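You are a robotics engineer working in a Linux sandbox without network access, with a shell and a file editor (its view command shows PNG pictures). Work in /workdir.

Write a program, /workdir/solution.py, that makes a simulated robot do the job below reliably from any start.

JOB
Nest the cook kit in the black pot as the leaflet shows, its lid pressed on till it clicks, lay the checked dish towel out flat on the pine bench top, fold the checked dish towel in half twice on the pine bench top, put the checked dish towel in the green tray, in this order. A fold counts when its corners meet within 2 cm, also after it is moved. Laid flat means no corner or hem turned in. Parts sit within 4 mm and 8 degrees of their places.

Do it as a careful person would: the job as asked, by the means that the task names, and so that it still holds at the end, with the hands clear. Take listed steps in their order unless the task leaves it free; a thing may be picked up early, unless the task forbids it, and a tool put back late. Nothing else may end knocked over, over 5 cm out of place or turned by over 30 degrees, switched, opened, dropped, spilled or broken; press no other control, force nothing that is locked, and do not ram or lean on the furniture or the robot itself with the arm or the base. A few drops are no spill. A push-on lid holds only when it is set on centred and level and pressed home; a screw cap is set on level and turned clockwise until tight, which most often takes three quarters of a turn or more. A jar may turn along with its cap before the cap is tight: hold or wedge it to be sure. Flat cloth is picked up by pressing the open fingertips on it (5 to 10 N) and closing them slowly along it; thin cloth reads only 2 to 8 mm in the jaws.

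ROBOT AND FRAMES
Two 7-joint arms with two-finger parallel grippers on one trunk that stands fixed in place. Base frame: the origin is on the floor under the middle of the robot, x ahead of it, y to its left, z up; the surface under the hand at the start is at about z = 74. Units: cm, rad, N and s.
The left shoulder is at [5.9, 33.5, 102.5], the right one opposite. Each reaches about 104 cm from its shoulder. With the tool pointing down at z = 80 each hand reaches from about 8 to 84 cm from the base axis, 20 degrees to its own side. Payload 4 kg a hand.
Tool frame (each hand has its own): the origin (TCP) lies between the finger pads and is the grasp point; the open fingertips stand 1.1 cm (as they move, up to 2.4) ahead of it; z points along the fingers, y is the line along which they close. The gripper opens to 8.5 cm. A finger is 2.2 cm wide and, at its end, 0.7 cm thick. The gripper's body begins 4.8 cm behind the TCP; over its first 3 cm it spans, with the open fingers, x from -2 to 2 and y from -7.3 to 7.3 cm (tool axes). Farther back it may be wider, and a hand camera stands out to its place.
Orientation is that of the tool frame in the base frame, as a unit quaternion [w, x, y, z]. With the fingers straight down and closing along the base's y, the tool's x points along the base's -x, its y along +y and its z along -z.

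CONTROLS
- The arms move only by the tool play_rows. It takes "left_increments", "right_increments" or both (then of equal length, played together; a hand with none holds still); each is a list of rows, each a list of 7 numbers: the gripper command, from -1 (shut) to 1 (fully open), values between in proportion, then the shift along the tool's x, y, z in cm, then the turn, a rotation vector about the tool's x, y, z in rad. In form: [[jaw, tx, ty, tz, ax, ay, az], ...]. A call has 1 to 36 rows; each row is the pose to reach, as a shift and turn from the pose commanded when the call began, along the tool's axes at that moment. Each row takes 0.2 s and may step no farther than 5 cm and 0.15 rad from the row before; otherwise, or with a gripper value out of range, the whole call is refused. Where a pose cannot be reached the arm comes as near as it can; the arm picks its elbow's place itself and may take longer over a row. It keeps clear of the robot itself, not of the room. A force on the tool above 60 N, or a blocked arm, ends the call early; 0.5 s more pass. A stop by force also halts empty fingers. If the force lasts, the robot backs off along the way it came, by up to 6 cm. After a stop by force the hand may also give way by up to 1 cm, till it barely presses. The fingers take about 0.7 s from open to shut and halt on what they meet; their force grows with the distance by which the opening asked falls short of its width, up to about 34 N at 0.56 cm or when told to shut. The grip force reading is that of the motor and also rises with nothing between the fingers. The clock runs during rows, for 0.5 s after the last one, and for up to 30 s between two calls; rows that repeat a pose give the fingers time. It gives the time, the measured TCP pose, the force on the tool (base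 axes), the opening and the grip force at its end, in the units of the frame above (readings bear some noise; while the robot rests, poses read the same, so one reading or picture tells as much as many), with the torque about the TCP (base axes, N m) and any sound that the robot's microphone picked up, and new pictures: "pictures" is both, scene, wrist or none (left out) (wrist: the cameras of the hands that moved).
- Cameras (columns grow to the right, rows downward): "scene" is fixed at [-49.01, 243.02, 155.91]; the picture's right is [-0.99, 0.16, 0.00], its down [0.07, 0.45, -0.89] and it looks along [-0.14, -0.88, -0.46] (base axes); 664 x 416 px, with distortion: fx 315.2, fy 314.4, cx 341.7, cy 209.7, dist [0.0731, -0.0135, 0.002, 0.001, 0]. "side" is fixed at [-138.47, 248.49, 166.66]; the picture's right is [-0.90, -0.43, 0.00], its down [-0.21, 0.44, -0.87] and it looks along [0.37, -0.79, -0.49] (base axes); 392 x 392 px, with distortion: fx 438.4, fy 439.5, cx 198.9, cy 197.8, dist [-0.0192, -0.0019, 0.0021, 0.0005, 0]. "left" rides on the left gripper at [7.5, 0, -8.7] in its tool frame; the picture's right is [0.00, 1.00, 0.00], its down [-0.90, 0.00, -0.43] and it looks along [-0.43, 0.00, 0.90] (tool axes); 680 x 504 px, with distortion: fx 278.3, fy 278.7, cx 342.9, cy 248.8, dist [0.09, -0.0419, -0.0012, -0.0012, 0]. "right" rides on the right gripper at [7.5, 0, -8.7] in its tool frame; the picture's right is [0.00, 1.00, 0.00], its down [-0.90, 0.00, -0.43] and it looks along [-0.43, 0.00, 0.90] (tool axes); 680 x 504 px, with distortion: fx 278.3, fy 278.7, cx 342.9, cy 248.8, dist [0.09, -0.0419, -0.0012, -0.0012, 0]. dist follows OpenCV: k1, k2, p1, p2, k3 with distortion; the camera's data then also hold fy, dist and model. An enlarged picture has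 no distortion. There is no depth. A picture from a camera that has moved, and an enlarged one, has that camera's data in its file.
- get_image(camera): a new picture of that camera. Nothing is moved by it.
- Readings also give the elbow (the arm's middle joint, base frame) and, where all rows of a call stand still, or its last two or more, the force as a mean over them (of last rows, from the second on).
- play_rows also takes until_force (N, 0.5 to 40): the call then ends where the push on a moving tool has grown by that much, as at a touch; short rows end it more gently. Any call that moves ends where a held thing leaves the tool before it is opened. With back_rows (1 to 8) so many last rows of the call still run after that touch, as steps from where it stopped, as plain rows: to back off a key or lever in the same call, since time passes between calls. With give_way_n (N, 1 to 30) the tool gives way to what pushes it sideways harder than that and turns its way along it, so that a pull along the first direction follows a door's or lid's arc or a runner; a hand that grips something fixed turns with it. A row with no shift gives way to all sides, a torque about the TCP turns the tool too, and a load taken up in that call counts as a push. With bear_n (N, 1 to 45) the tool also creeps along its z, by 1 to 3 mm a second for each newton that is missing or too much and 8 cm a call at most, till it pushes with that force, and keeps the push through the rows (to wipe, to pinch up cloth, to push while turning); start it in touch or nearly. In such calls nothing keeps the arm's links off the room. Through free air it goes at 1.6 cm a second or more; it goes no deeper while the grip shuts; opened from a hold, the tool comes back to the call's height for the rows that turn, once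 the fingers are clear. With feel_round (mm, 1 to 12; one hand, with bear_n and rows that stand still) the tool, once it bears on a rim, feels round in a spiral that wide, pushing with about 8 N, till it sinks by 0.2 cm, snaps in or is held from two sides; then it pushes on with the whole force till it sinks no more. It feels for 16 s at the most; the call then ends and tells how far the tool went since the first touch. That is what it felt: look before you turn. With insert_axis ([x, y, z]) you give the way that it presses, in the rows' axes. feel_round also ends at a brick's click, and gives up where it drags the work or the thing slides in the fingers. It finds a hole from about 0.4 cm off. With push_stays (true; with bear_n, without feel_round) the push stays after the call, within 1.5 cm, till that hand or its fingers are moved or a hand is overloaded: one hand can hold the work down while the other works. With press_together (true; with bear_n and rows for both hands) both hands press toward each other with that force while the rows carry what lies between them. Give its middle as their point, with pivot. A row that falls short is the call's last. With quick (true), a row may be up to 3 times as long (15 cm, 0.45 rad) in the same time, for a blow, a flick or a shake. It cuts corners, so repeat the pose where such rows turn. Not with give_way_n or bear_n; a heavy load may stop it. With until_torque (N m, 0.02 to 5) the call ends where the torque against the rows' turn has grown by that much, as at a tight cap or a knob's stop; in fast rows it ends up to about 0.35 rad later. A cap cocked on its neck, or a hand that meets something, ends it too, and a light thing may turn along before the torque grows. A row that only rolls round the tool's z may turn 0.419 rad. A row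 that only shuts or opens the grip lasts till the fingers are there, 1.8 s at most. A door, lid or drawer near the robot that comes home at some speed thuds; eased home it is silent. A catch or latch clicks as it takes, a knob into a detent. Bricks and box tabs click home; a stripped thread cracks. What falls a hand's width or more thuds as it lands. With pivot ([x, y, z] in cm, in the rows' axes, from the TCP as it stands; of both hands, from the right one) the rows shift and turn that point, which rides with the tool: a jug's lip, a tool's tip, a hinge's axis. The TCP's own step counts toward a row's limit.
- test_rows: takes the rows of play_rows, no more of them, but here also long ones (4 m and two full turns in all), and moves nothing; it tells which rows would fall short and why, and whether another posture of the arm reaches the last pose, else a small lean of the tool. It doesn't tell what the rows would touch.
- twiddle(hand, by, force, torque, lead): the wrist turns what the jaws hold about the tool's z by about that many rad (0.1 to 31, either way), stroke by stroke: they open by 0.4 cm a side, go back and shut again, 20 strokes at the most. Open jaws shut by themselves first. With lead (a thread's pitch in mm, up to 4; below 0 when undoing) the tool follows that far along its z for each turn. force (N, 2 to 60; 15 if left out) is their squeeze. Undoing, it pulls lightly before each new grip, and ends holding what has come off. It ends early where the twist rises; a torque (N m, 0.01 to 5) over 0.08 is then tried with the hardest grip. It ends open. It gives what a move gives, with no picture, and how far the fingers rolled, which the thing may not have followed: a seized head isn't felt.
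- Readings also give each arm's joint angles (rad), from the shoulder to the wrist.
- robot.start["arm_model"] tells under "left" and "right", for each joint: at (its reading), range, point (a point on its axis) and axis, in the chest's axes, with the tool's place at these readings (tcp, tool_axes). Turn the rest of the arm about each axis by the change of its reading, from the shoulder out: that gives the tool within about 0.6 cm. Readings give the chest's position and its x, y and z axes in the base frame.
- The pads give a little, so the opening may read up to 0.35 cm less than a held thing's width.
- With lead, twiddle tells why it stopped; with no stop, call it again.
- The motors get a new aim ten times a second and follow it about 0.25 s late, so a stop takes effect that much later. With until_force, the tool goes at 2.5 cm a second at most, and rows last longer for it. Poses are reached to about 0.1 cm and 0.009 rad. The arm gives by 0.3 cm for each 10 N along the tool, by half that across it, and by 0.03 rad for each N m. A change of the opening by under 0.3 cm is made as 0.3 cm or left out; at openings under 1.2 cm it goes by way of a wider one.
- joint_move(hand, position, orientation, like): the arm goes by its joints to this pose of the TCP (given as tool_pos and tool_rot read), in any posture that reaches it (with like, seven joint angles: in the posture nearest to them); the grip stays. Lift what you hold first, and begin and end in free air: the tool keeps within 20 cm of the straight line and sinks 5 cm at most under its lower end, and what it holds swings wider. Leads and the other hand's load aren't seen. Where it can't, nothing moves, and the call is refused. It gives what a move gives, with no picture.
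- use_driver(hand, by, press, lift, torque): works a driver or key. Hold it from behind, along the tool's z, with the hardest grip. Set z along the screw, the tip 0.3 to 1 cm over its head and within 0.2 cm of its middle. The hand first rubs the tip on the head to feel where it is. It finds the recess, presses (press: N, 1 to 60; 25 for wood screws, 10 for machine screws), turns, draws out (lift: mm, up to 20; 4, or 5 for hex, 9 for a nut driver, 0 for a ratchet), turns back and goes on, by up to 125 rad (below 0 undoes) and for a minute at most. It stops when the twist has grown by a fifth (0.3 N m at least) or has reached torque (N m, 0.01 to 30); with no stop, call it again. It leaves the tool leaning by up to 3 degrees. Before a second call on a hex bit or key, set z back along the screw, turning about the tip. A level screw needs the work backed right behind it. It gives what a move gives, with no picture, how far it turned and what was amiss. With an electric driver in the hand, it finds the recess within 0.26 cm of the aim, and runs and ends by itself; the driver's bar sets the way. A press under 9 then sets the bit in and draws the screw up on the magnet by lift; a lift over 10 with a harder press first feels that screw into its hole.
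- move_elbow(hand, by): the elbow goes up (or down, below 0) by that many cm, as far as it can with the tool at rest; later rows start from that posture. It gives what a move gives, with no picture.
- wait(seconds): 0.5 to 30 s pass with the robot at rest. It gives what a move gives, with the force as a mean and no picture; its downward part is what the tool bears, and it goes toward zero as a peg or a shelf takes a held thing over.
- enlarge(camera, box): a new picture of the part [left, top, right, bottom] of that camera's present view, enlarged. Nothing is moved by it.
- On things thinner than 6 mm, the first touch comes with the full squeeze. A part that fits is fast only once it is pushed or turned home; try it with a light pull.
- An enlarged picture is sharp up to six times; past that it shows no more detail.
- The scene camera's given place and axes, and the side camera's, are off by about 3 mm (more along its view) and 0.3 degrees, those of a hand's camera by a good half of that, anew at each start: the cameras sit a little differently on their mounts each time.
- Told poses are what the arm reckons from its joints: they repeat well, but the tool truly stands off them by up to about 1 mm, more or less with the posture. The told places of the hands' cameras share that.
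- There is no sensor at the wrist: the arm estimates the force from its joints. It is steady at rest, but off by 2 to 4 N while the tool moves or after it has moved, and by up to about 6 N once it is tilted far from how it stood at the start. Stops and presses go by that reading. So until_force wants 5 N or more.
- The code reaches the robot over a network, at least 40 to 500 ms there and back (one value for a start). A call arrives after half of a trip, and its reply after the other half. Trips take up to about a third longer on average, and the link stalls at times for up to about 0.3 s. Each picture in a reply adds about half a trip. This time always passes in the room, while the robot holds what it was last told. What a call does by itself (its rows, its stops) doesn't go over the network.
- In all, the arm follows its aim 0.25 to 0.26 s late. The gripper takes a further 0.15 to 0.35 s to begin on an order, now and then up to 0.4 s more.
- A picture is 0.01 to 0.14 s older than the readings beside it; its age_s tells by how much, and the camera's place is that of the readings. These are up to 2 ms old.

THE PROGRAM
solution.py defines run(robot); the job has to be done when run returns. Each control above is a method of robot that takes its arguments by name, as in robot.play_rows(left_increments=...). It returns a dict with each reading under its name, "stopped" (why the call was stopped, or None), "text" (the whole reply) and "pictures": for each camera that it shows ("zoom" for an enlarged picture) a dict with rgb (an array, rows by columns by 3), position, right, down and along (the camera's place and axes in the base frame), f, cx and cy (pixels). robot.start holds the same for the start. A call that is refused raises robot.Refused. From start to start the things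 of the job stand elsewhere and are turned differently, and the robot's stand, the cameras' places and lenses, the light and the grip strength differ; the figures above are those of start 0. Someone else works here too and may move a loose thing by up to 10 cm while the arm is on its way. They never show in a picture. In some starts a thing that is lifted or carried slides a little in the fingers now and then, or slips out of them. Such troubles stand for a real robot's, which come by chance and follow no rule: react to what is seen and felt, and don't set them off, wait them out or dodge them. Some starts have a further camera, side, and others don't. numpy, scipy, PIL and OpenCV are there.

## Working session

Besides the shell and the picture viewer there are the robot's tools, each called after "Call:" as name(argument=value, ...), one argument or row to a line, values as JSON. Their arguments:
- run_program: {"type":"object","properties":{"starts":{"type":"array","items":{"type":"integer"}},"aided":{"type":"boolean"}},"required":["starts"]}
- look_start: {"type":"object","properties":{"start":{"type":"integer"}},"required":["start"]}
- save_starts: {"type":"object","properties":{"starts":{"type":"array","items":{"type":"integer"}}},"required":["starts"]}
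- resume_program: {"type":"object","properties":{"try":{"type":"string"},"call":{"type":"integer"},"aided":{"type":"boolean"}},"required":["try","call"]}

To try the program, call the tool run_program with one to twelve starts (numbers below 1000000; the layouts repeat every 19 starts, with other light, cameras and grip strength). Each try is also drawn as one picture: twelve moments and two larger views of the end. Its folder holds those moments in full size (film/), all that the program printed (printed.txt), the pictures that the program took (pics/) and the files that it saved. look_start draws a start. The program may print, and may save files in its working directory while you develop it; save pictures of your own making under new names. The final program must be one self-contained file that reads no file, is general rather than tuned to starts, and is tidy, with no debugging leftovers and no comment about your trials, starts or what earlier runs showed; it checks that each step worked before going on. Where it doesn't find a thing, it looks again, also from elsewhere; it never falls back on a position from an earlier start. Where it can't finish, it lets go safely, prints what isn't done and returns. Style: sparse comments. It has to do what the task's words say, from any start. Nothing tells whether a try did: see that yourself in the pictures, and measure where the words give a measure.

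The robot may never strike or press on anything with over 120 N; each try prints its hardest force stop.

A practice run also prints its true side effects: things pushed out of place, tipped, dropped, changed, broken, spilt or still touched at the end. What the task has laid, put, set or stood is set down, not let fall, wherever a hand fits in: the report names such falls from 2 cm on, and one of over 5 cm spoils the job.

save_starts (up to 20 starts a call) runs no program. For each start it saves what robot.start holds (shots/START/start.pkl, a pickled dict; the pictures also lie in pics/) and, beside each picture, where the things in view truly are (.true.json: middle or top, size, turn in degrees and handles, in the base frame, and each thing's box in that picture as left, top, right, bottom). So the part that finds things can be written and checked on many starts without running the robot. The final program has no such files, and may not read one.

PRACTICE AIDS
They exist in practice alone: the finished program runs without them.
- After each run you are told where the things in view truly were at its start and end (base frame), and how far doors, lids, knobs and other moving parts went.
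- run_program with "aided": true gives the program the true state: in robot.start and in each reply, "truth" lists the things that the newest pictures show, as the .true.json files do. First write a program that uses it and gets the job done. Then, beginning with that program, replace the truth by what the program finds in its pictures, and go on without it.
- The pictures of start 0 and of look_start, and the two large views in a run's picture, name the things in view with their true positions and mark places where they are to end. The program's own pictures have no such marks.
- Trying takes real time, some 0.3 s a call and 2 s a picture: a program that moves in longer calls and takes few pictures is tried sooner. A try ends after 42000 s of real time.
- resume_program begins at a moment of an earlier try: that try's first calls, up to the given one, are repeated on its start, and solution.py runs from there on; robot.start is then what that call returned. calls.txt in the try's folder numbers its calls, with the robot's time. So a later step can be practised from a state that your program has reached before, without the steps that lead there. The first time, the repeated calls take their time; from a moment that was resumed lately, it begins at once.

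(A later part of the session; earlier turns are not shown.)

```bash
cd /workdir && cat src/a_core.py src/e_hands.py
```

```text
"""Nest the cook kit, then flatten the dish towel, fold it twice and lay it in the tray."""
from collections import namedtuple
from itertools import permutations

import cv2
import numpy as np
from scipy import ndimage, optimize
from scipy.spatial.transform import Rotation

BENCH = 74.0
HANDS = ('left', 'right')
SIDE = {'left': 1.0, 'right': -1.0}
SHOULDER = {hand: np.array([5.9, 33.5 * SIDE[hand], 102.5]) for hand in HANDS}
UPPER_ARM, FOREARM, WRIST_LENGTH = 42.1, 31.4, 31.0
WRIST_RANGE, WRIST_BEND = (25.4, 72.6), 1.92
CAMERA_OUT, CAMERA_BACK = 7.5, 8.7
OPEN = 8.5
DOWN = np.diag([-1.0, 1.0, -1.0])


class Failed(Exception):
    """A step cannot be finished."""


# ---------------------------------------------------------------- geometry

def vec(*values):
    return np.array(values, float)


def at(xy, z):
    return vec(xy[0], xy[1], z)


def norm(v):
    return float(np.linalg.norm(v))


def unit(v):
    return np.asarray(v, float) / max(norm(v), 1e-9)


def heading(angle):
    return vec(np.cos(angle), np.sin(angle))


def angle_of(v):
    return float(np.arctan2(v[1], v[0]))


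def across(v):
    return vec(-v[1], v[0])


def wrap(angle, near=0.0, period=2 * np.pi):
    return near + (angle - near + period / 2) % period - period / 2


def tip_ahead(gap):
    """How far the fingertips stand ahead of the TCP at this opening."""
    return np.sqrt(5.75 ** 2 - (gap / 2 - 0.57) ** 2) - 3.32


class Pose(namedtuple('Pose', 'p yaw gap lean', defaults=[(0.0, 0.0)])):
    """TCP place, turn about the vertical, opening, and the way the fingers lean (rad).

    At yaw 0 the fingers close along y and the camera stands out toward -x.
    """

    @property
    def matrix(self):
        tilt = Rotation.from_rotvec([self.lean[1], -self.lean[0], 0.0])
        return (tilt * Rotation.from_euler('z', self.yaw)).as_matrix() @ DOWN

    def but(self, **changes):
        return self._replace(**changes)

    def shifted(self, x=0.0, y=0.0, z=0.0):
        return self.but(p=self.p + vec(x, y, z))

    def blend(self, other, t):
        return Pose(self.p + (other.p - self.p) * t, self.yaw + (other.yaw - self.yaw) * t, other.gap,
                    np.add(self.lean, np.subtract(other.lean, self.lean) * t))


def easy_yaw(hand, xy):
    """The yaw in the middle of the wrist's range: the camera points away from the shoulder."""
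    return angle_of(np.subtract(xy[:2], SHOULDER[hand][:2])) + np.pi * SIDE[hand]


def unwound(hand, pose):
    return pose.but(yaw=wrap(pose.yaw, easy_yaw(hand, pose.p)))


def twist(hand, xy, yaw):
    return abs(wrap(yaw - easy_yaw(hand, xy)))


def wrist_offset(hand, pose):
    return pose.p - pose.matrix[:, 2] * WRIST_LENGTH - SHOULDER[hand]


def reachable(hand, pose):
    """Whether the wrist is in the arm's range, and not bent too far with the elbow up."""
    offset = wrist_offset(hand, pose)
    distance = norm(offset)
    if not WRIST_RANGE[0] <= distance <= WRIST_RANGE[1]:
        return False
    dip = np.arccos((distance ** 2 + FOREARM ** 2 - UPPER_ARM ** 2) / (2 * distance * FOREARM))
    slope = np.arcsin(offset[2] / distance) - dip
    return at(unit(offset[:2]) * np.cos(slope), np.sin(slope)) @ pose.matrix[:, 2] > np.cos(WRIST_BEND)


def within_reach(hand, pose, limit=0.9):
    """The pose with the least further lean that the arm can reach."""
    outward = unit((pose.p - SHOULDER[hand])[:2])
    way = -outward if norm(wrist_offset(hand, pose)) < WRIST_RANGE[0] else outward
    for lean in np.arange(0.0, limit, 0.02):
        leaned = pose.but(lean=np.add(pose.lean, way * lean))
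        if reachable(hand, leaned):
            break
    return leaned


def camera_pose(hand, xy, height, yaw, gap=OPEN):
    """The pose that puts the hand's camera at this place, looking down."""
    pose = Pose(at(xy, height), yaw, gap)
    for _ in range(3):
        pose = pose.but(p=at(xy, height) - pose.matrix @ vec(CAMERA_OUT, 0.0, -CAMERA_BACK))
        pose = within_reach(hand, pose.but(lean=(0.0, 0.0)))
    return pose


def aimed_pose(hand, target, height, yaw=np.pi):
    """The pose that has this place on the bench in the middle of the camera's free view."""
    xy = vec(*target[:2])
    for _ in range(8):
        pose = camera_pose(hand, xy, height, yaw)
        ray = pose.matrix @ vec(-0.155, 0.0, 1.0)
        xy += 0.5 * (target[:2] - xy - ray[:2] * (BENCH - height) / ray[2])
    return pose


# ---------------------------------------------------------------- pictures

class View:
    """A picture with its camera."""

    def __init__(self, picture, correction=(0.0, 0.0, 0.0)):
        self.rgb = np.asarray(picture['rgb'], np.float32)
        self.origin = np.asarray(picture['position'], float) + correction
        self.axes = np.array([picture['right'], picture['down'], picture['along']], float)
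        self.focal = vec(picture['f'], picture.get('fy', picture['f']))
        self.centre = vec(picture['cx'], picture['cy'])
        self.dist = np.asarray(picture.get('dist', np.zeros(5)), float)

    def project(self, points):
        local = (np.asarray(points, float) - self.origin) @ self.axes.T
        depth = np.maximum(local[..., 2], 1e-3)
        x, y = local[..., 0] / depth, local[..., 1] / depth
        r2 = x * x + y * y
        k1, k2, p1, p2, k3 = self.dist
        radial = 1 + r2 * (k1 + r2 * (k2 + r2 * k3))
        u = x * radial + 2 * p1 * x * y + p2 * (r2 + 2 * x * x)
        v = y * radial + p1 * (r2 + 2 * y * y) + 2 * p2 * x * y
        pixels = np.stack([u, v], -1) * self.focal + self.centre
        pixels[r2 > 2.2] = -1e4
        return pixels

    def sample(self, points):
        """Colours at a 2-D array of points, and which of them the picture holds."""
        pixels = self.project(points).astype(np.float32)
        height, width = self.rgb.shape[:2]
        seen = (pixels >= 1).all(-1) & (pixels[..., 0] < width - 2) & (pixels[..., 1] < height - 2)
        colours = cv2.remap(self.rgb, pixels[..., 0], pixels[..., 1], cv2.INTER_LINEAR,
                            borderMode=cv2.BORDER_REPLICATE)
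        return colours, seen

    def past_fingers(self, points, gap=0.0):
        """Which of the points lie in the part of the picture that the fingers leave free."""
        column, row = np.moveaxis((self.project(points) - self.centre) / self.focal, -1, 0)
        return (row < 0.13) | (row < 0.55) & (abs(column) < 0.04 * (gap - 0.8))


# ---------------------------------------------------------------- the arms

class Arms:
    def __init__(self, robot):
        self.robot = robot
        self.last = robot.start
        self.gap = {hand: OPEN for hand in HANDS}
        self.mount = {hand: np.zeros(3) for hand in HANDS}
        self.sounds = []

    def note(self, reply):
        self.last = reply
        self.sounds += [line for line in reply['text'].splitlines() if line.startswith('heard')]
        return reply['stopped']

    def matrix(self, hand):
        w, x, y, z = self.last[hand + '_tool_rot']
        return Rotation.from_quat([x, y, z, w]).as_matrix()

    def pose(self, hand):
        matrix = self.matrix(hand)
        lean = unit(matrix[:2, 2]) * np.arccos(np.clip(-matrix[2, 2], -1, 1))
        upright = Rotation.from_rotvec([-lean[1], lean[0], 0.0]).as_matrix() @ matrix
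        yaw = np.arctan2(-upright[0, 1], upright[1, 1])
        return unwound(hand, Pose(vec(*self.last[hand + '_tool_pos']), yaw, self.gap[hand], lean))

    def width(self, hand):
        return self.last[hand + '_finger_gap']

    def squeeze(self, hand):
        return self.last[hand + '_grip_force']

    def force(self, hand):
        return vec(*self.last[hand + '_force'])

    def rows(self, hand, poses):
        p, matrix = self.pose(hand).p, self.matrix(hand)
        return [[float(np.clip(2 * pose.gap / OPEN - 1, -1, 1)), *map(float, matrix.T @ (pose.p - p)),
                 *map(float, Rotation.from_matrix(matrix.T @ pose.matrix).as_rotvec())] for pose in poses]

    def paths(self, legs, step, turn_step=0.13):
        """Rows along straight legs, each a {hand: pose}."""
        here = {hand: self.pose(hand) for hand in legs[0]}
        paths = {hand: [] for hand in here}
        for leg in legs:
            leg = {hand: unwound(hand, goal) for hand, goal in leg.items()}
            count = 1
            for hand, goal in leg.items():
                turn = abs(goal.yaw - here[hand].yaw) + norm(np.subtract(goal.lean, here[hand].lean))
                count = max(count, int(np.ceil(max(norm(goal.p - here[hand].p) / step, turn / turn_step))))
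            for hand, goal in leg.items():
                paths[hand] += [here[hand].blend(goal, (i + 1) / count) for i in range(count)]
                here[hand] = goal
        return paths

    def play(self, paths, **options):
        """Run equally long lists of poses; returns why they were stopped, or None."""
        while any(paths.values()):
            paths = self.paths([{hand: path[i] for hand, path in paths.items()}
                                for i in range(len(next(iter(paths.values()))))], 4.9, 0.148)
            part = {hand: path[:21] for hand, path in paths.items()}
            paths = {hand: path[21:] for hand, path in paths.items()}
            stopped = self.note(self.robot.play_rows(
                **{hand + '_increments': self.rows(hand, path) for hand, path in part.items()}, **options))
            self.gap.update({hand: path[-1].gap for hand, path in part.items()})
            if stopped:
                return stopped
            if 'out of reach' in self.last['text'] and any(
                    norm(self.pose(hand).p - path[-1].p) > 1.5 for hand, path in part.items()):
                return 'out of reach'
        return None

    def both(self, *legs, step=4.0, **options):
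        return self.play(self.paths(legs, step), **options)

    def move(self, hand, *poses, step=4.0, **options):
        return self.both(*[{hand: pose} for pose in poses], step=step, **options)

    def jaws(self, hands, gaps, **options):
        rows = [[float(np.clip(2 * gap / OPEN - 1, -1, 1))] + [0.0] * 6 for gap in gaps]
        self.gap.update({hand: gaps[-1] for hand in hands})
        return self.note(self.robot.play_rows(**{hand + '_increments': rows for hand in hands}, **options))

    def travel(self, hand, goal, height, **options):
        """Up to the height, across, and down to the goal."""
        here = self.pose(hand)
        poses = [within_reach(hand, goal.but(p=at(goal.p, max(height, goal.p[2]))))]
        if here.p[2] < height - 0.5:
            poses.insert(0, within_reach(hand, here.but(p=at(here.p, height))))
        if goal.p[2] < height - 0.01:
            poses.append(within_reach(hand, goal))
        return self.move(hand, *poses, **options)

    def settle(self, hand, goal):
        """Take out what a move left over."""
        if norm(goal.p - self.pose(hand).p) > 0.07:
            self.move(hand, goal)

    def pause(self, seconds):
        self.note(self.robot.wait(seconds=seconds))

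    def square_up(self, hand, pose):
        """Go to a pose in free air by the joints, with the elbow up and the wrist unwound."""
        pose = unwound(hand, pose)
        easy = easy_yaw(hand, pose.p)
        like = [-SIDE[hand] * wrap(easy - np.pi), 0.4, 0.0, 1.5, 0.0, 1.3, SIDE[hand] * (easy - pose.yaw)]
        x, y, z, w = map(float, Rotation.from_matrix(pose.matrix).as_quat())
        self.note(self.robot.joint_move(hand=hand, position=pose.p.tolist(), orientation=[w, x, y, z],
                                        like=[float(angle) for angle in like]))

    def look(self, hand, box=None):
        if box is None:
            picture = self.robot.get_image(camera=hand)['pictures'][hand]
        else:
            picture = self.robot.enlarge(camera=hand, box=[int(v) for v in box])['pictures']['zoom']
        return View(picture, self.matrix(hand) @ self.mount[hand])


# ---------------------------------------------------------------- handling cloth

# Two pinches on a level line: its middle, its direction from the right hand to the left, and its length.
Line = namedtuple('Line', 'middle angle span')


class Upset(Exception):
    """The cloth has moved, was missed or has slipped."""


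def tip_pose(hand, tip, yaw, gap, lean=(0.0, 0.0)):
    """The pose that has the fingertips at this place, leaning further if it must to reach."""
    pose = Pose(tip, yaw, gap, lean)
    for _ in range(2):
        pose = within_reach(hand, pose.but(p=tip - pose.matrix[:, 2] * tip_ahead(gap), lean=lean))
    return pose.but(p=tip - pose.matrix[:, 2] * tip_ahead(gap))


def pinch_pose(hand, place, yaw, gap, obstacles, slack=0.7, lean=0.0):
    """The nearest pose to this one that keeps both fingertips level on the bench; None if there is none."""
    choices = [(more, turn) for more in np.arange(-12, 13) * 0.05 for turn in np.linspace(-slack, slack, 15)]
    for more, turn in sorted(choices, key=lambda pair: abs(pair[0]) + abs(pair[1])):
        pose = Pose(at(place, BENCH + 0.2), yaw + turn, gap, (lean + more) * heading(yaw + turn))
        pose = pose.but(p=pose.p + vec(0, 0, 1.1 * abs(np.sin(lean + more))) - pose.matrix[:, 2] * tip_ahead(gap))
        if reachable(hand, pose) and clearance(pose, obstacles) > 0.8:
            return pose
    return None


def least_twisted(hand, angle, stations):
    """This angle or its opposite, whichever winds the wrist less at the stations (place, turn by then)."""
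    return min((angle, angle + np.pi), key=lambda yaw: max(twist(hand, xy, yaw + turn) for xy, turn in stations))


class Fingers:
    """Pinches, carries and lays cloth."""

    def __init__(self, arms):
        self.arms = arms

    def tip(self, hand):
        pose = self.arms.pose(hand)
        return pose.p + pose.matrix[:, 2] * tip_ahead(self.arms.width(hand))

    def holding(self, hand):
        return self.arms.gap[hand] == 0 and self.arms.width(hand) > 0.08

    def stroke(self, hands, gap, press, rows):
        """Open or close steadily with the fingertips pressed on the bench."""
        paths = {}
        for hand in hands:
            here = self.arms.pose(hand)
            paths[hand] = [here.but(p=here.p - here.matrix[:, 2] * (tip_ahead(now) - tip_ahead(here.gap)), gap=now)
                           for now in [*np.linspace(here.gap, gap, rows + 1)[1:], gap]]
        self.arms.play(paths, bear_n=press)
        self.arms.gap.update(dict.fromkeys(hands, gap))

    def press(self, poses, force):
        """Set the fingertips down on the cloth."""
        arms = self.arms
        arms.both({hand: within_reach(hand, pose.shifted(z=3)) for hand, pose in poses.items()})
        arms.both({hand: pose.shifted(z=0.2) for hand, pose in poses.items()}, step=0.5, until_force=force + 4)
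        arms.play({hand: [arms.pose(hand).but(gap=pose.gap)] * 7 for hand, pose in poses.items()}, bear_n=force)

    def pinch(self, poses, press, thickest=0.62):
        """Press the open fingertips on the cloth and close them along it; returns the hands that hold."""
        arms, hands = self.arms, list(poses)
        self.press(poses, press)
        self.stroke(hands, 0.0, press, 10)
        arms.both({hand: arms.pose(hand).shifted(z=0.4) for hand in hands})
        for _ in range(4):
            log('  pinched', *['%s %.2f/%.0f' % (hand[0], arms.width(hand), arms.squeeze(hand)) for hand in hands])
            weak = [hand for hand in hands if self.holding(hand) and (arms.squeeze(hand) < 15 or arms.width(hand) > thickest)]
            if not weak:
                break
            arms.jaws(weak, [max(arms.width(hand) for hand in weak) + 0.4, 0.0, 0.0])
        return [hand for hand in hands if self.holding(hand)]

    def spread(self, hands, gap, wipes=None):
        """Let go on the bench, smoothing out what was pinched up, and lift the hands."""
        arms = self.arms
        arms.jaws(hands, [0.0] * 4, bear_n=3)
        self.stroke(hands, gap, 3, 6)
        if wipes:
            arms.both({hand: arms.pose(hand).shifted(*wipes[hand]) for hand in hands}, step=0.5, bear_n=3)
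        self.withdraw(hands)

    def withdraw(self, hands, rise=9.0):
        self.arms.both({hand: within_reach(hand, self.arms.pose(hand).shifted(z=rise)) for hand in hands}, step=2.5)

    def line(self):
        left, right = self.tip('left'), self.tip('right')
        return Line((left + right) / 2, wrap(angle_of(left - right), np.pi / 2), norm((left - right)[:2]))

    def check(self, hands, stopped):
        if not all(self.holding(hand) for hand in hands) or stopped and 'force on the tool changed' not in stopped:
            raise Upset(stopped)

    def lead(self, hand, *tips, turn=0.0, step=4.0):
        """Move one pinch through these places."""
        yaw = self.arms.pose(hand).yaw + turn
        self.check([hand], self.arms.move(hand, *[tip_pose(hand, tip, yaw, self.arms.gap[hand]) for tip in tips], step=step))

    def carry(self, *lines, step=3.0, **options):
        """Move both pinches through these lines; the hands turn with the line."""
        here = self.line()
        start = {hand: self.arms.pose(hand) for hand in HANDS}
        turns = {hand: start[hand].yaw - here.angle for hand in HANDS}
        slope = self.tip('left')[2] - here.middle[2]
        paths = {hand: [] for hand in HANDS}
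        for goal in lines:
            swing = abs(goal.angle - here.angle)
            length = norm(goal.middle - here.middle) + (swing * here.span + abs(goal.span - here.span)) / 2
            count = int(np.ceil(max((length + abs(slope)) / step, swing / 0.09, 1)))
            for t in np.arange(1, count + 1) / count:
                middle, angle, span = (a + (b - a) * t for a, b in zip(here, goal))
                for hand in HANDS:
                    tip = middle + SIDE[hand] * at(heading(angle) * span / 2, slope * (1 - t))
                    lean = self.splay(hand, angle, span, tip[2])
                    paths[hand].append(tip_pose(hand, tip, angle + turns[hand], self.arms.gap[hand], lean))
            here, slope = goal, 0.0
        stopped = self.arms.play(paths, **options)
        self.check(HANDS, stopped)
        return stopped

    @staticmethod
    def splay(hand, angle, span, z=BENCH):
        """The lean that keeps two arms apart when their pinches are close, or raised one behind the other."""
        close = heading(angle) * 0.2 * ramp(span, 24, 19)
        behind = vec(0, 0.25) * np.cos(angle) ** 2 * ramp(z - BENCH, 5, 16)
        return -SIDE[hand] * (close + behind)

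    def stretch(self, limit):
        """Draw the hands apart until the cloth between them is taut; returns their distance."""
        if self.carry(self.line()._replace(span=limit), step=0.5, until_force=7):
            self.carry(self.line()._replace(span=self.line().span - 0.9))
        return self.line().span
```

```bash
cd /workdir && cat src/d_cloth.py src/f_bench.py src/b_see.py
```

```text
# ---------------------------------------------------------------- seeing the towel

PITCH = 3.96
CHECKS = np.array([9, 11])
SIZE = CHECKS * PITCH
WHITE, PALE, DARK = 0.3, 0.75, 1.04

# A corner: its tip, the directions of its short and its long hem, and how unlike a flat corner it looks.
Corner = namedtuple('Corner', 'tip hems flaw')


def weave(along, over):
    """The towel's blueness at a place measured from a crossing, along and across the dark stripe."""
    pale, dark = (ramp(abs(wrap(distance, 0.0, PITCH)), 0.8, 0.35) for distance in (along, over))
    return WHITE + np.maximum(pale * (PALE - WHITE), dark * (DARK - WHITE))


def widened(grid, mask, radius):
    return ndimage.distance_transform_edt(~mask) * grid.cell <= radius


class Cloth:
    """What a picture shows of the towel, taken as lying on the bench."""

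    def __init__(self, view, pine, low, high, gap=OPEN, z=BENCH + 0.3):
        self.grid = grid = Grid(low, high, 0.2)
        points = grid.points(z)
        colours, seen = view.sample(points)
        self.seen = seen & view.past_fingers(points, gap)
        tint = tints(colours, pine)
        self.blue = np.clip(tint[..., BLUE] - tint[..., RED], 0, DARK) * ramp(tint[..., BLUE], -0.1, 0.05) * self.seen
        self.stripes = ndimage.binary_opening((self.blue > 0.55) & (tint[..., BLUE] > 0.3), iterations=1)
        labels, count = ndimage.label(~widened(grid, ~widened(grid, self.stripes, 2.4), 2.4))
        sizes = np.bincount(labels[self.stripes], minlength=count + 2)[1:]
        self.mask = ndimage.binary_fill_holes(labels == sizes.argmax() + 1)
        self.area = self.mask.sum() * grid.cell ** 2
        self.points = grid.xy[self.mask]

    def best_matches(self, scores, floor, spacing):
        """Places, layer numbers and values of the local best of a stack of score maps."""
        best, which = scores.max(0), scores.argmax(0)
        peaks = (best == ndimage.maximum_filter(best, int(spacing / self.grid.cell))) & (best > floor)
        return zip(self.grid.xy[peaks], which[peaks], best[peaks])

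    def crossings(self):
        """Places where two stripes cross flat, and the dark stripe's direction at each."""
        offsets, weight = self.grid.disc(1.7)
        mean = correlate(self.blue, weight)
        spread = np.sqrt(np.maximum(correlate(self.blue ** 2, weight) - mean ** 2, 0.02))
        angles, scores = np.arange(30) * np.pi / 30, []
        for angle in angles:
            pattern = weave(offsets @ heading(angle), offsets @ across(heading(angle)))
            pattern -= (pattern * weight).sum()
            scores.append(correlate(self.blue, pattern * weight / np.sqrt((pattern ** 2 * weight).sum())) / spread)
        found = list(self.best_matches(np.array(scores) * self.mask, 0.78, 4.6))
        return np.reshape([xy for xy, _, _ in found], (-1, 2)), [heading(angles[k]) for _, k, _ in found]

    def lattice(self):
        """The largest unbroken patch of crossings, as an array of places by column and row (nan: none)."""
        places, ways = self.crossings()
        free, best = set(range(len(places))), {(0, 0): vec(np.nan, np.nan)}
        while free:
            first = free.pop()
            patch, queue = {(0, 0): places[first]}, [((0, 0), ways[first])]
            for cell, way in queue:
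                for step in ((1, 0), (-1, 0), (0, 1), (0, -1)):
                    onward = step[0] * way + step[1] * across(way)
                    offsets = places - patch[cell]
                    misses = np.hypot((offsets @ onward - PITCH + 0.3) / 1.1, offsets @ across(onward) / 1.2)
                    k, there = misses.argmin(), (cell[0] + step[0], cell[1] + step[1])
                    if misses[k] < 1 and k in free and there not in patch and abs(ways[k] @ way) > 0.85:
                        free.remove(k)
                        patch[there] = places[k]
                        queue.append((there, ways[k] * np.sign(ways[k] @ way)))
            best = max(best, patch, key=len)
        cells = np.array(list(best)) - np.min(list(best), axis=0)
        lattice = np.full((*(cells.max(0) + 1), 2), np.nan)
        lattice[tuple(cells.T)] = list(best.values())
        return lattice

    def corners(self):
        """The corners that lie fairly flat with bare bench beside them, best first."""
        offsets, _ = self.grid.disc(5.6)
        shapes, flaws = [], []
        for angle in np.arange(48) * np.pi / 24:
            ways = heading(angle), across(heading(angle))
            a, b = offsets @ ways[0], offsets @ ways[1]
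            inside = ramp(np.minimum(a, b) + PITCH / 2, -0.2, 0.2)
            weight = np.maximum(abs(a + 0.1), abs(b + 0.1)) < 2.9
            beside = (abs(np.minimum(a, b) + 3.4) < 0.6) & (np.maximum(a, b) < 3.5)
            weight = weight / weight.sum()
            energy = correlate(self.blue ** 2, weight)
            clutter = correlate(self.stripes | ~self.seen, beside / beside.sum())
            for hems, pattern in ((ways, weave(a, b) * inside), (ways[::-1], weave(b, a) * inside)):
                error = energy - 2 * correlate(self.blue, weight * pattern) + (weight * pattern ** 2).sum()
                flaws.append(np.sqrt(np.maximum(error, 0)) + clutter)
                shapes.append(hems)
        found = [Corner(xy - PITCH / 2 * (shapes[k][0] + shapes[k][1]), shapes[k], -float(score))
                 for xy, k, score in self.best_matches(-np.array(flaws) - ~self.mask, -0.25, 8.0)]
        return sorted(found, key=lambda corner: corner.flaw)

    def short_stubs(self, lattice):
        """How many stripes end short of where the hem should be."""
        count = 0
        for rows in (lattice, lattice[::-1], lattice.swapaxes(0, 1), lattice.swapaxes(0, 1)[::-1]):
            outer = np.where(np.isnan(rows[0]), 2 * rows[1] - rows[2], rows[0])
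            inner = np.where(np.isnan(rows[1]), (outer + rows[2]) / 2, rows[1])
            for end, before in zip(outer[1:-1], inner[1:-1]):
                way = unit(end - before)
                spots = end + 1.4 * way + np.outer([-0.4, 0.0, 0.4], across(way))
                count += not (np.isfinite(spots).all() and self.grid.read(self.blue, spots).max() > 0.5)
        return count

    def shift_from(self, earlier, place):
        """How far the cloth round this place has moved since an earlier picture, or None if it is unlike."""
        offsets = np.moveaxis(np.mgrid[-30:31, -30:31], 0, -1) * 0.2
        shared = self.grid.read(self.seen, place + offsets) > 0.99
        now = self.grid.read(blur(self.blue, 1.5), place + offsets)[shared]
        before = blur(earlier.blue, 1.0)
        best = np.zeros(2)
        for step in (0.25, 0.04):
            shifts = best + np.moveaxis(np.mgrid[-5:6, -5:6], 0, -1).reshape(-1, 2) * step
            scores = [np.nan_to_num(np.corrcoef(now, earlier.grid.read(before, place + offsets[shared] - shift))[0, 1])
                      for shift in shifts]
            best = shifts[np.argmax(scores)]
        log('  shift', best, max(scores))
        return best if max(scores) > 0.6 else None

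    def outline(self):
        """The smallest rectangle round the cloth: its middle, the way of its shorter sides, and its sides."""
        middle, sides, degrees = cv2.minAreaRect(self.points.astype(np.float32))
        angle = np.radians(degrees) + np.pi / 2 * (sides[1] < sides[0])
        return vec(*middle), heading(wrap(angle, 0.0, np.pi)), np.sort(sides)


def sheet_fit(lattice, cell):
    """The place of a lattice cell and the steps along columns and rows there, from the crossings round it."""
    cells = np.argwhere(np.isfinite(lattice[..., 0]))
    weight = np.exp(-np.linalg.norm(cells - cell, axis=1) / 0.8)[:, None]
    terms = np.column_stack([np.ones(len(cells)), cells - cell])
    return np.linalg.lstsq(terms * weight, lattice[tuple(cells.T)] * weight, rcond=None)[0]


def sheet_corners(lattice, found):
    """The corners of a whole lattice: as found where they lie flat, else where they belong."""
    corners = []
    for signs in ((1, 1), (1, -1), (-1, 1), (-1, -1)):
        place, *steps = sheet_fit(lattice, np.where(np.array(signs) > 0, 0, CHECKS - 1))
        hems = tuple(sign * unit(step) for sign, step in zip(signs, steps))
        missing = np.isnan(lattice[::signs[0], ::signs[1], 0][:2, :2])
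        spare = Corner(place - PITCH / 2 * (hems[0] + hems[1]), hems, 0.25 + 0.06 * missing.sum())
        near = [corner for corner in found if norm(corner.tip - spare.tip) < 2 and not missing[0, 0]]
        corners.append(near[0] if near else spare)
    return corners


def upper_corner(lattice, found):
    """The farthest corner of the layer that lies on top, or None if too little of that shows."""
    if np.isfinite(lattice[..., 0]).sum() < 8 or min(lattice.shape[:2]) < 2:
        return None
    place, *steps = sheet_fit(lattice, np.unravel_index(np.nanargmax(lattice[..., 0]), lattice.shape[:2]))
    hems = tuple(-np.sign(step[0]) * unit(step) for step in steps)
    spare = Corner(place - PITCH / 2 * (hems[0] + hems[1]), hems, 0.25)
    return next((corner for corner in found if norm(corner.tip - spare.tip) < 5), spare)


# ---------------------------------------------------------------- the bench and the tray

TRAY_SIDE, TRAY_RIM, TRAY_FLOOR = 29.0, BENCH + 3.0, BENCH + 0.4
LANE = 54.0

Tray = namedtuple('Tray', 'centre turn')


def find_tray(view, pine):
    """The middle and turn of what the picture shows of the green tray, and whether that is all of it."""
    grid = Grid((5, -105), (95, 10), 0.2)
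    colours, seen = view.sample(grid.points(TRAY_RIM))
    tint = tints(colours, pine)
    green = seen & (tint[..., BLUE] < -0.08) & (tint[..., RED] < -0.22)
    labels, _ = ndimage.label(ndimage.binary_opening(green, iterations=2))
    cells = grid.xy[labels == np.bincount(labels[labels > 0], minlength=2)[1:].argmax() + 1]
    if len(cells) * grid.cell ** 2 < 100:
        return None, False
    centre, sides, degrees = cv2.minAreaRect(cells.astype(np.float32))
    log('  tray', centre, sides, wrap(degrees, 0, 90), 'true', TRUTH.get('camp tray', {}).get('top'), TRUTH.get('camp tray', {}).get('yaw'))
    tray = Tray(vec(*centre), wrap(np.radians(degrees), 0.0, np.pi / 2))
    return tray, max(abs(side - TRAY_SIDE) for side in sides) < 1.6


def brightening(view, pine, grid, axis):
    """The change of lightness across each line of the grid, as a median along the line."""
    colours, seen = view.sample(grid.points(BENCH))
    light = np.where(seen, tints(colours, pine)[..., LIGHT], np.nan)
    change = np.roll(light, -3, axis) - np.roll(light, 3, axis)
    profile = np.median(np.nan_to_num(change), axis=1 - axis)
    profile[:3] = profile[-3:] = 0
    return ndimage.uniform_filter1d(profile, 3)


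class Bench:
    """Knows the free part of the bench top, and slides the tray out of it and back."""

    def __init__(self, arms, pot):
        self.arms, self.pot = arms, pot
        self.pine = {}
        self.tray = self.home = None

    def place(self, out, right):
        """A place given from the bench's near edge and from the kit board's right edge."""
        return vec(self.edge + out, self.board - right)

    def look(self, hand, target, height, yaw=np.pi):
        self.arms.travel(hand, aimed_pose(hand, target, height, yaw), 92)
        view = self.arms.look(hand)
        self.pine.setdefault(hand, pine_colour(view))
        return view

    def survey(self):
        """Find the bench's near edge and the board's right edge."""
        for target in (vec(40, -16), vec(34, -6), vec(46, -24)):
            view = self.look('right', self.pot * vec(0, 1) + target, 126)
            grid = Grid((12, self.pot[1] - 40), (42, self.pot[1] - 4), 0.25)
            rise = brightening(view, self.pine['right'], grid, 0)
            self.edge = grid.xy[np.flatnonzero(rise > 0.2).max(initial=3) - 3, 0, 0]
            grid = Grid((self.edge + 6, self.pot[1] - 26), (self.edge + 30, self.pot[1] + 10), 0.25)
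            fall = -brightening(view, self.pine['right'], grid, 1)
            self.board = grid.xy[0, np.argmax(fall > 0.6 * fall.max()) + 3, 1]
            log('bench', self.edge, self.board, rise.max(), fall.max(), 'pot says', self.pot - vec(30.3, 6.8))
            if rise.max() > 0.2 and fall.max() > 0.13:
                return
        raise Failed('the free part of the bench is not found')

    def locate_tray(self, guess):
        for offset in ((0, 0), (0, 0), (0, 0), (0, -12), (0, 0), (6, 12), (0, 0)):
            aim = guess + offset
            tray, whole = find_tray(self.look('right', aim, 126), self.pine['right'])
            if whole and norm(tray.centre - aim) < 7:
                return tray
            guess = tray.centre if tray else guess
        raise Failed('the tray is not found')

    @staticmethod
    def rim_grip(tray, gap):
        """The right hand's pose astride the middle of the tray's left rim."""
        rim = tray.centre + across(heading(tray.turn)) * (TRAY_SIDE / 2 - 0.2)
        return Pose(at(rim, TRAY_RIM - 1.6 + tip_ahead(0.0)), tray.turn + np.pi, gap)

    def slide_tray(self, goal):
        """Take the tray by its rim and slide it to the goal."""
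        arms = self.arms
        for _ in range(6):
            self.tray = tray = self.locate_tray(self.tray.centre)
            if norm(tray.centre - goal.centre) < 1.5 and abs(tray.turn - goal.turn) < 0.08:
                return
            grip = self.rim_grip(tray, 3.0)
            arms.travel('right', within_reach('right', grip.shifted(z=3)), 88)
            if not arms.move('right', within_reach('right', grip), step=0.5, until_force=7):
                arms.jaws(['right'], [0.0] * 2)
                log('  rim', arms.width('right'), arms.squeeze('right'))
                if 0.12 < arms.width('right') < 1.0:
                    self.home = self.home or tray
                    stages = [Tray(tray.centre + (goal.centre - tray.centre) * vec(min(2 * t, 1), t),
                                   tray.turn + (goal.turn - tray.turn) * t) for t in (0.5, 1.0)]
                    arms.move('right', *[within_reach('right', self.rim_grip(stage, 0.0)) for stage in stages], step=1.5)
                    self.tray = goal
                arms.jaws(['right'], [1.6] * 2)
            arms.move('right', within_reach('right', arms.pose('right').shifted(z=8)))
        raise Failed('the tray does not slide')

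    def bring_tray(self, right):
        """Set the tray square at the bench's edge, its left rim this far from the board."""
        self.tray = self.tray or Tray(self.place(20, 55), 0.0)
        self.slide_tray(Tray(self.place(TRAY_SIDE / 2 + 2.5, right + TRAY_SIDE / 2), 0.0))

    def return_tray(self):
        if self.home:
            self.slide_tray(self.home)


class Grid:
    """A square-celled map of a level patch; rows run along x, columns along y."""

    def __init__(self, low, high, cell):
        self.low, self.cell = np.asarray(low, float), cell
        self.shape = tuple(np.ceil((np.asarray(high) - self.low) / cell).astype(int))
        self.xy = self.place(np.moveaxis(np.indices(self.shape), 0, -1))

    def place(self, index):
        return self.low + np.asarray(index) * self.cell

    def index(self, xy):
        return (np.asarray(xy)[..., :2] - self.low) / self.cell

    def points(self, z):
        return np.dstack([self.xy, np.full(self.shape, z)])

    def read(self, layer, xy):
        index = np.moveaxis(self.index(xy), -1, 0)
        flat = ndimage.map_coordinates(layer.astype(np.float32), index.reshape(2, -1), order=1)
        return flat.reshape(index.shape[1:])

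    def peak(self, layer):
        return self.place(np.unravel_index(layer.argmax(), self.shape)), float(layer.max())

    def distance(self, xy):
        return np.linalg.norm(self.xy - xy, axis=-1)

    def disc(self, outer, inner=-1.0):
        """Offsets of a kernel's cells, and weights that average over a ring."""
        reach = int(np.ceil(outer / self.cell)) + 1
        offsets = np.moveaxis(np.mgrid[-reach:reach + 1, -reach:reach + 1], 0, -1) * self.cell
        radius = np.linalg.norm(offsets, axis=-1)
        weight = np.clip(np.minimum(outer - radius, radius - inner) / self.cell + 0.5, 0, 1)
        return offsets, (weight / weight.sum()).astype(np.float32)

    def ring_mean(self, layer, outer, inner=-1.0):
        return correlate(layer, self.disc(outer, inner)[1])


def correlate(layer, kernel):
    return cv2.filter2D(layer.astype(np.float32), -1, kernel.astype(np.float32), borderType=cv2.BORDER_CONSTANT)


def blur(layer, sigma):
    return cv2.GaussianBlur(layer.astype(np.float32), (0, 0), sigma)


def ramp(value, low, high):
    return np.clip((value - low) / (high - low), 0, 1)


def log_colour(colours):
    return np.log(colours + 14.0)


LIGHT, RED, BLUE = range(3)


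def tints(colours, reference):
    """Lightness, redness and blueness against a reference colour."""
    change = log_colour(colours) - reference
    return np.stack([change.mean(-1), change[..., 0] - change[..., 1], change[..., 2] - change[..., 1]], -1)


def pine_colour(view):
    """The colour of the bench top in this picture: the brighter, warmer part of what lies level with it."""
    points = Grid((25, -80), (80, 55), 1.0).points(BENCH)
    colours, seen = view.sample(points)
    colours = log_colour(colours[seen & view.past_fingers(points)])
    warmth = colours[:, 0] - colours[:, 2]
    colours = colours[warmth >= np.percentile(warmth, 30)]
    lightness = colours.mean(1)
    return np.median(colours[lightness >= np.median(lightness)], axis=0)


def edge_field(colours, seen, soft=0.035):
    """Edge direction as a doubled angle, of length near 1 on a clear edge."""
    smooth = blur(log_colour(colours), 0.8)
    dx, dy = np.gradient(smooth, axis=(0, 1))
    xx, yy, xy = (blur((a * b).mean(-1), 0.8) for a, b in ((dx, dx), (dy, dy), (dx, dy)))
    scale = seen / (xx + yy + soft ** 2)
    return (xx - yy) * scale, 2 * xy * scale


def circle_evidence(grid, colours, seen, radius):
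    """For each cell, how much of a circle round it lies on edges that run along it."""
    cosine, sine = edge_field(colours, seen)
    offsets, weight = grid.disc(radius + 0.1, radius - 0.1)
    angle = 2 * np.arctan2(offsets[..., 1], offsets[..., 0])
    return correlate(cosine, weight * np.cos(angle)) + correlate(sine, weight * np.sin(angle))


Circle = namedtuple('Circle', 'centre radius support')


def fit_circle(view, centre, z, radius, reach=0.5, spread=0.0, bright=False):
    """The level circle that best fits the edges (or bright lines) near a guess; support is 0 to 1."""
    spokes = heading(np.linspace(0, 2 * np.pi, 120, endpoint=False)).T
    cell = 0.02
    for span in (reach, 0.12):
        margin = 1.5 * span + spread + 0.4
        radii = np.arange(radius - margin, radius + margin, cell)
        ring = centre + spokes[:, None] * radii[None, :, None]
        colours, seen = view.sample(np.dstack([ring, np.full(ring.shape[:2], z)]))
        smooth = ndimage.gaussian_filter(log_colour(colours), (0.7, 0.05 / cell, 0), mode=('wrap', 'nearest', 'nearest'))
        if bright:
            light = smooth.mean(-1)
            strength = np.maximum(light - ndimage.grey_opening(light, (1, int(0.4 / cell))), 0) * 6 * seen
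        else:
            strength = np.sqrt((np.gradient(smooth, cell, axis=1) ** 2).mean(-1)) * seen
        strength /= strength + 1.2
        steps = np.linspace(-span, span, 25)
        shifts = np.stack(np.meshgrid(steps, steps), -1).reshape(-1, 2)
        best = Circle(centre, radius, -1.0)
        for size in radius + np.arange(-spread, spread + 1e-6, 0.01):
            where = (size + shifts @ spokes.T - radii[0]) / cell
            rays = np.broadcast_to(np.arange(len(spokes)), where.shape)
            scores = ndimage.map_coordinates(strength, [rays, where], order=1).mean(1)
            if scores.max() > best.support:
                best = Circle(centre + shifts[scores.argmax()], size, float(scores.max()))
        centre = best.centre
    return best
```

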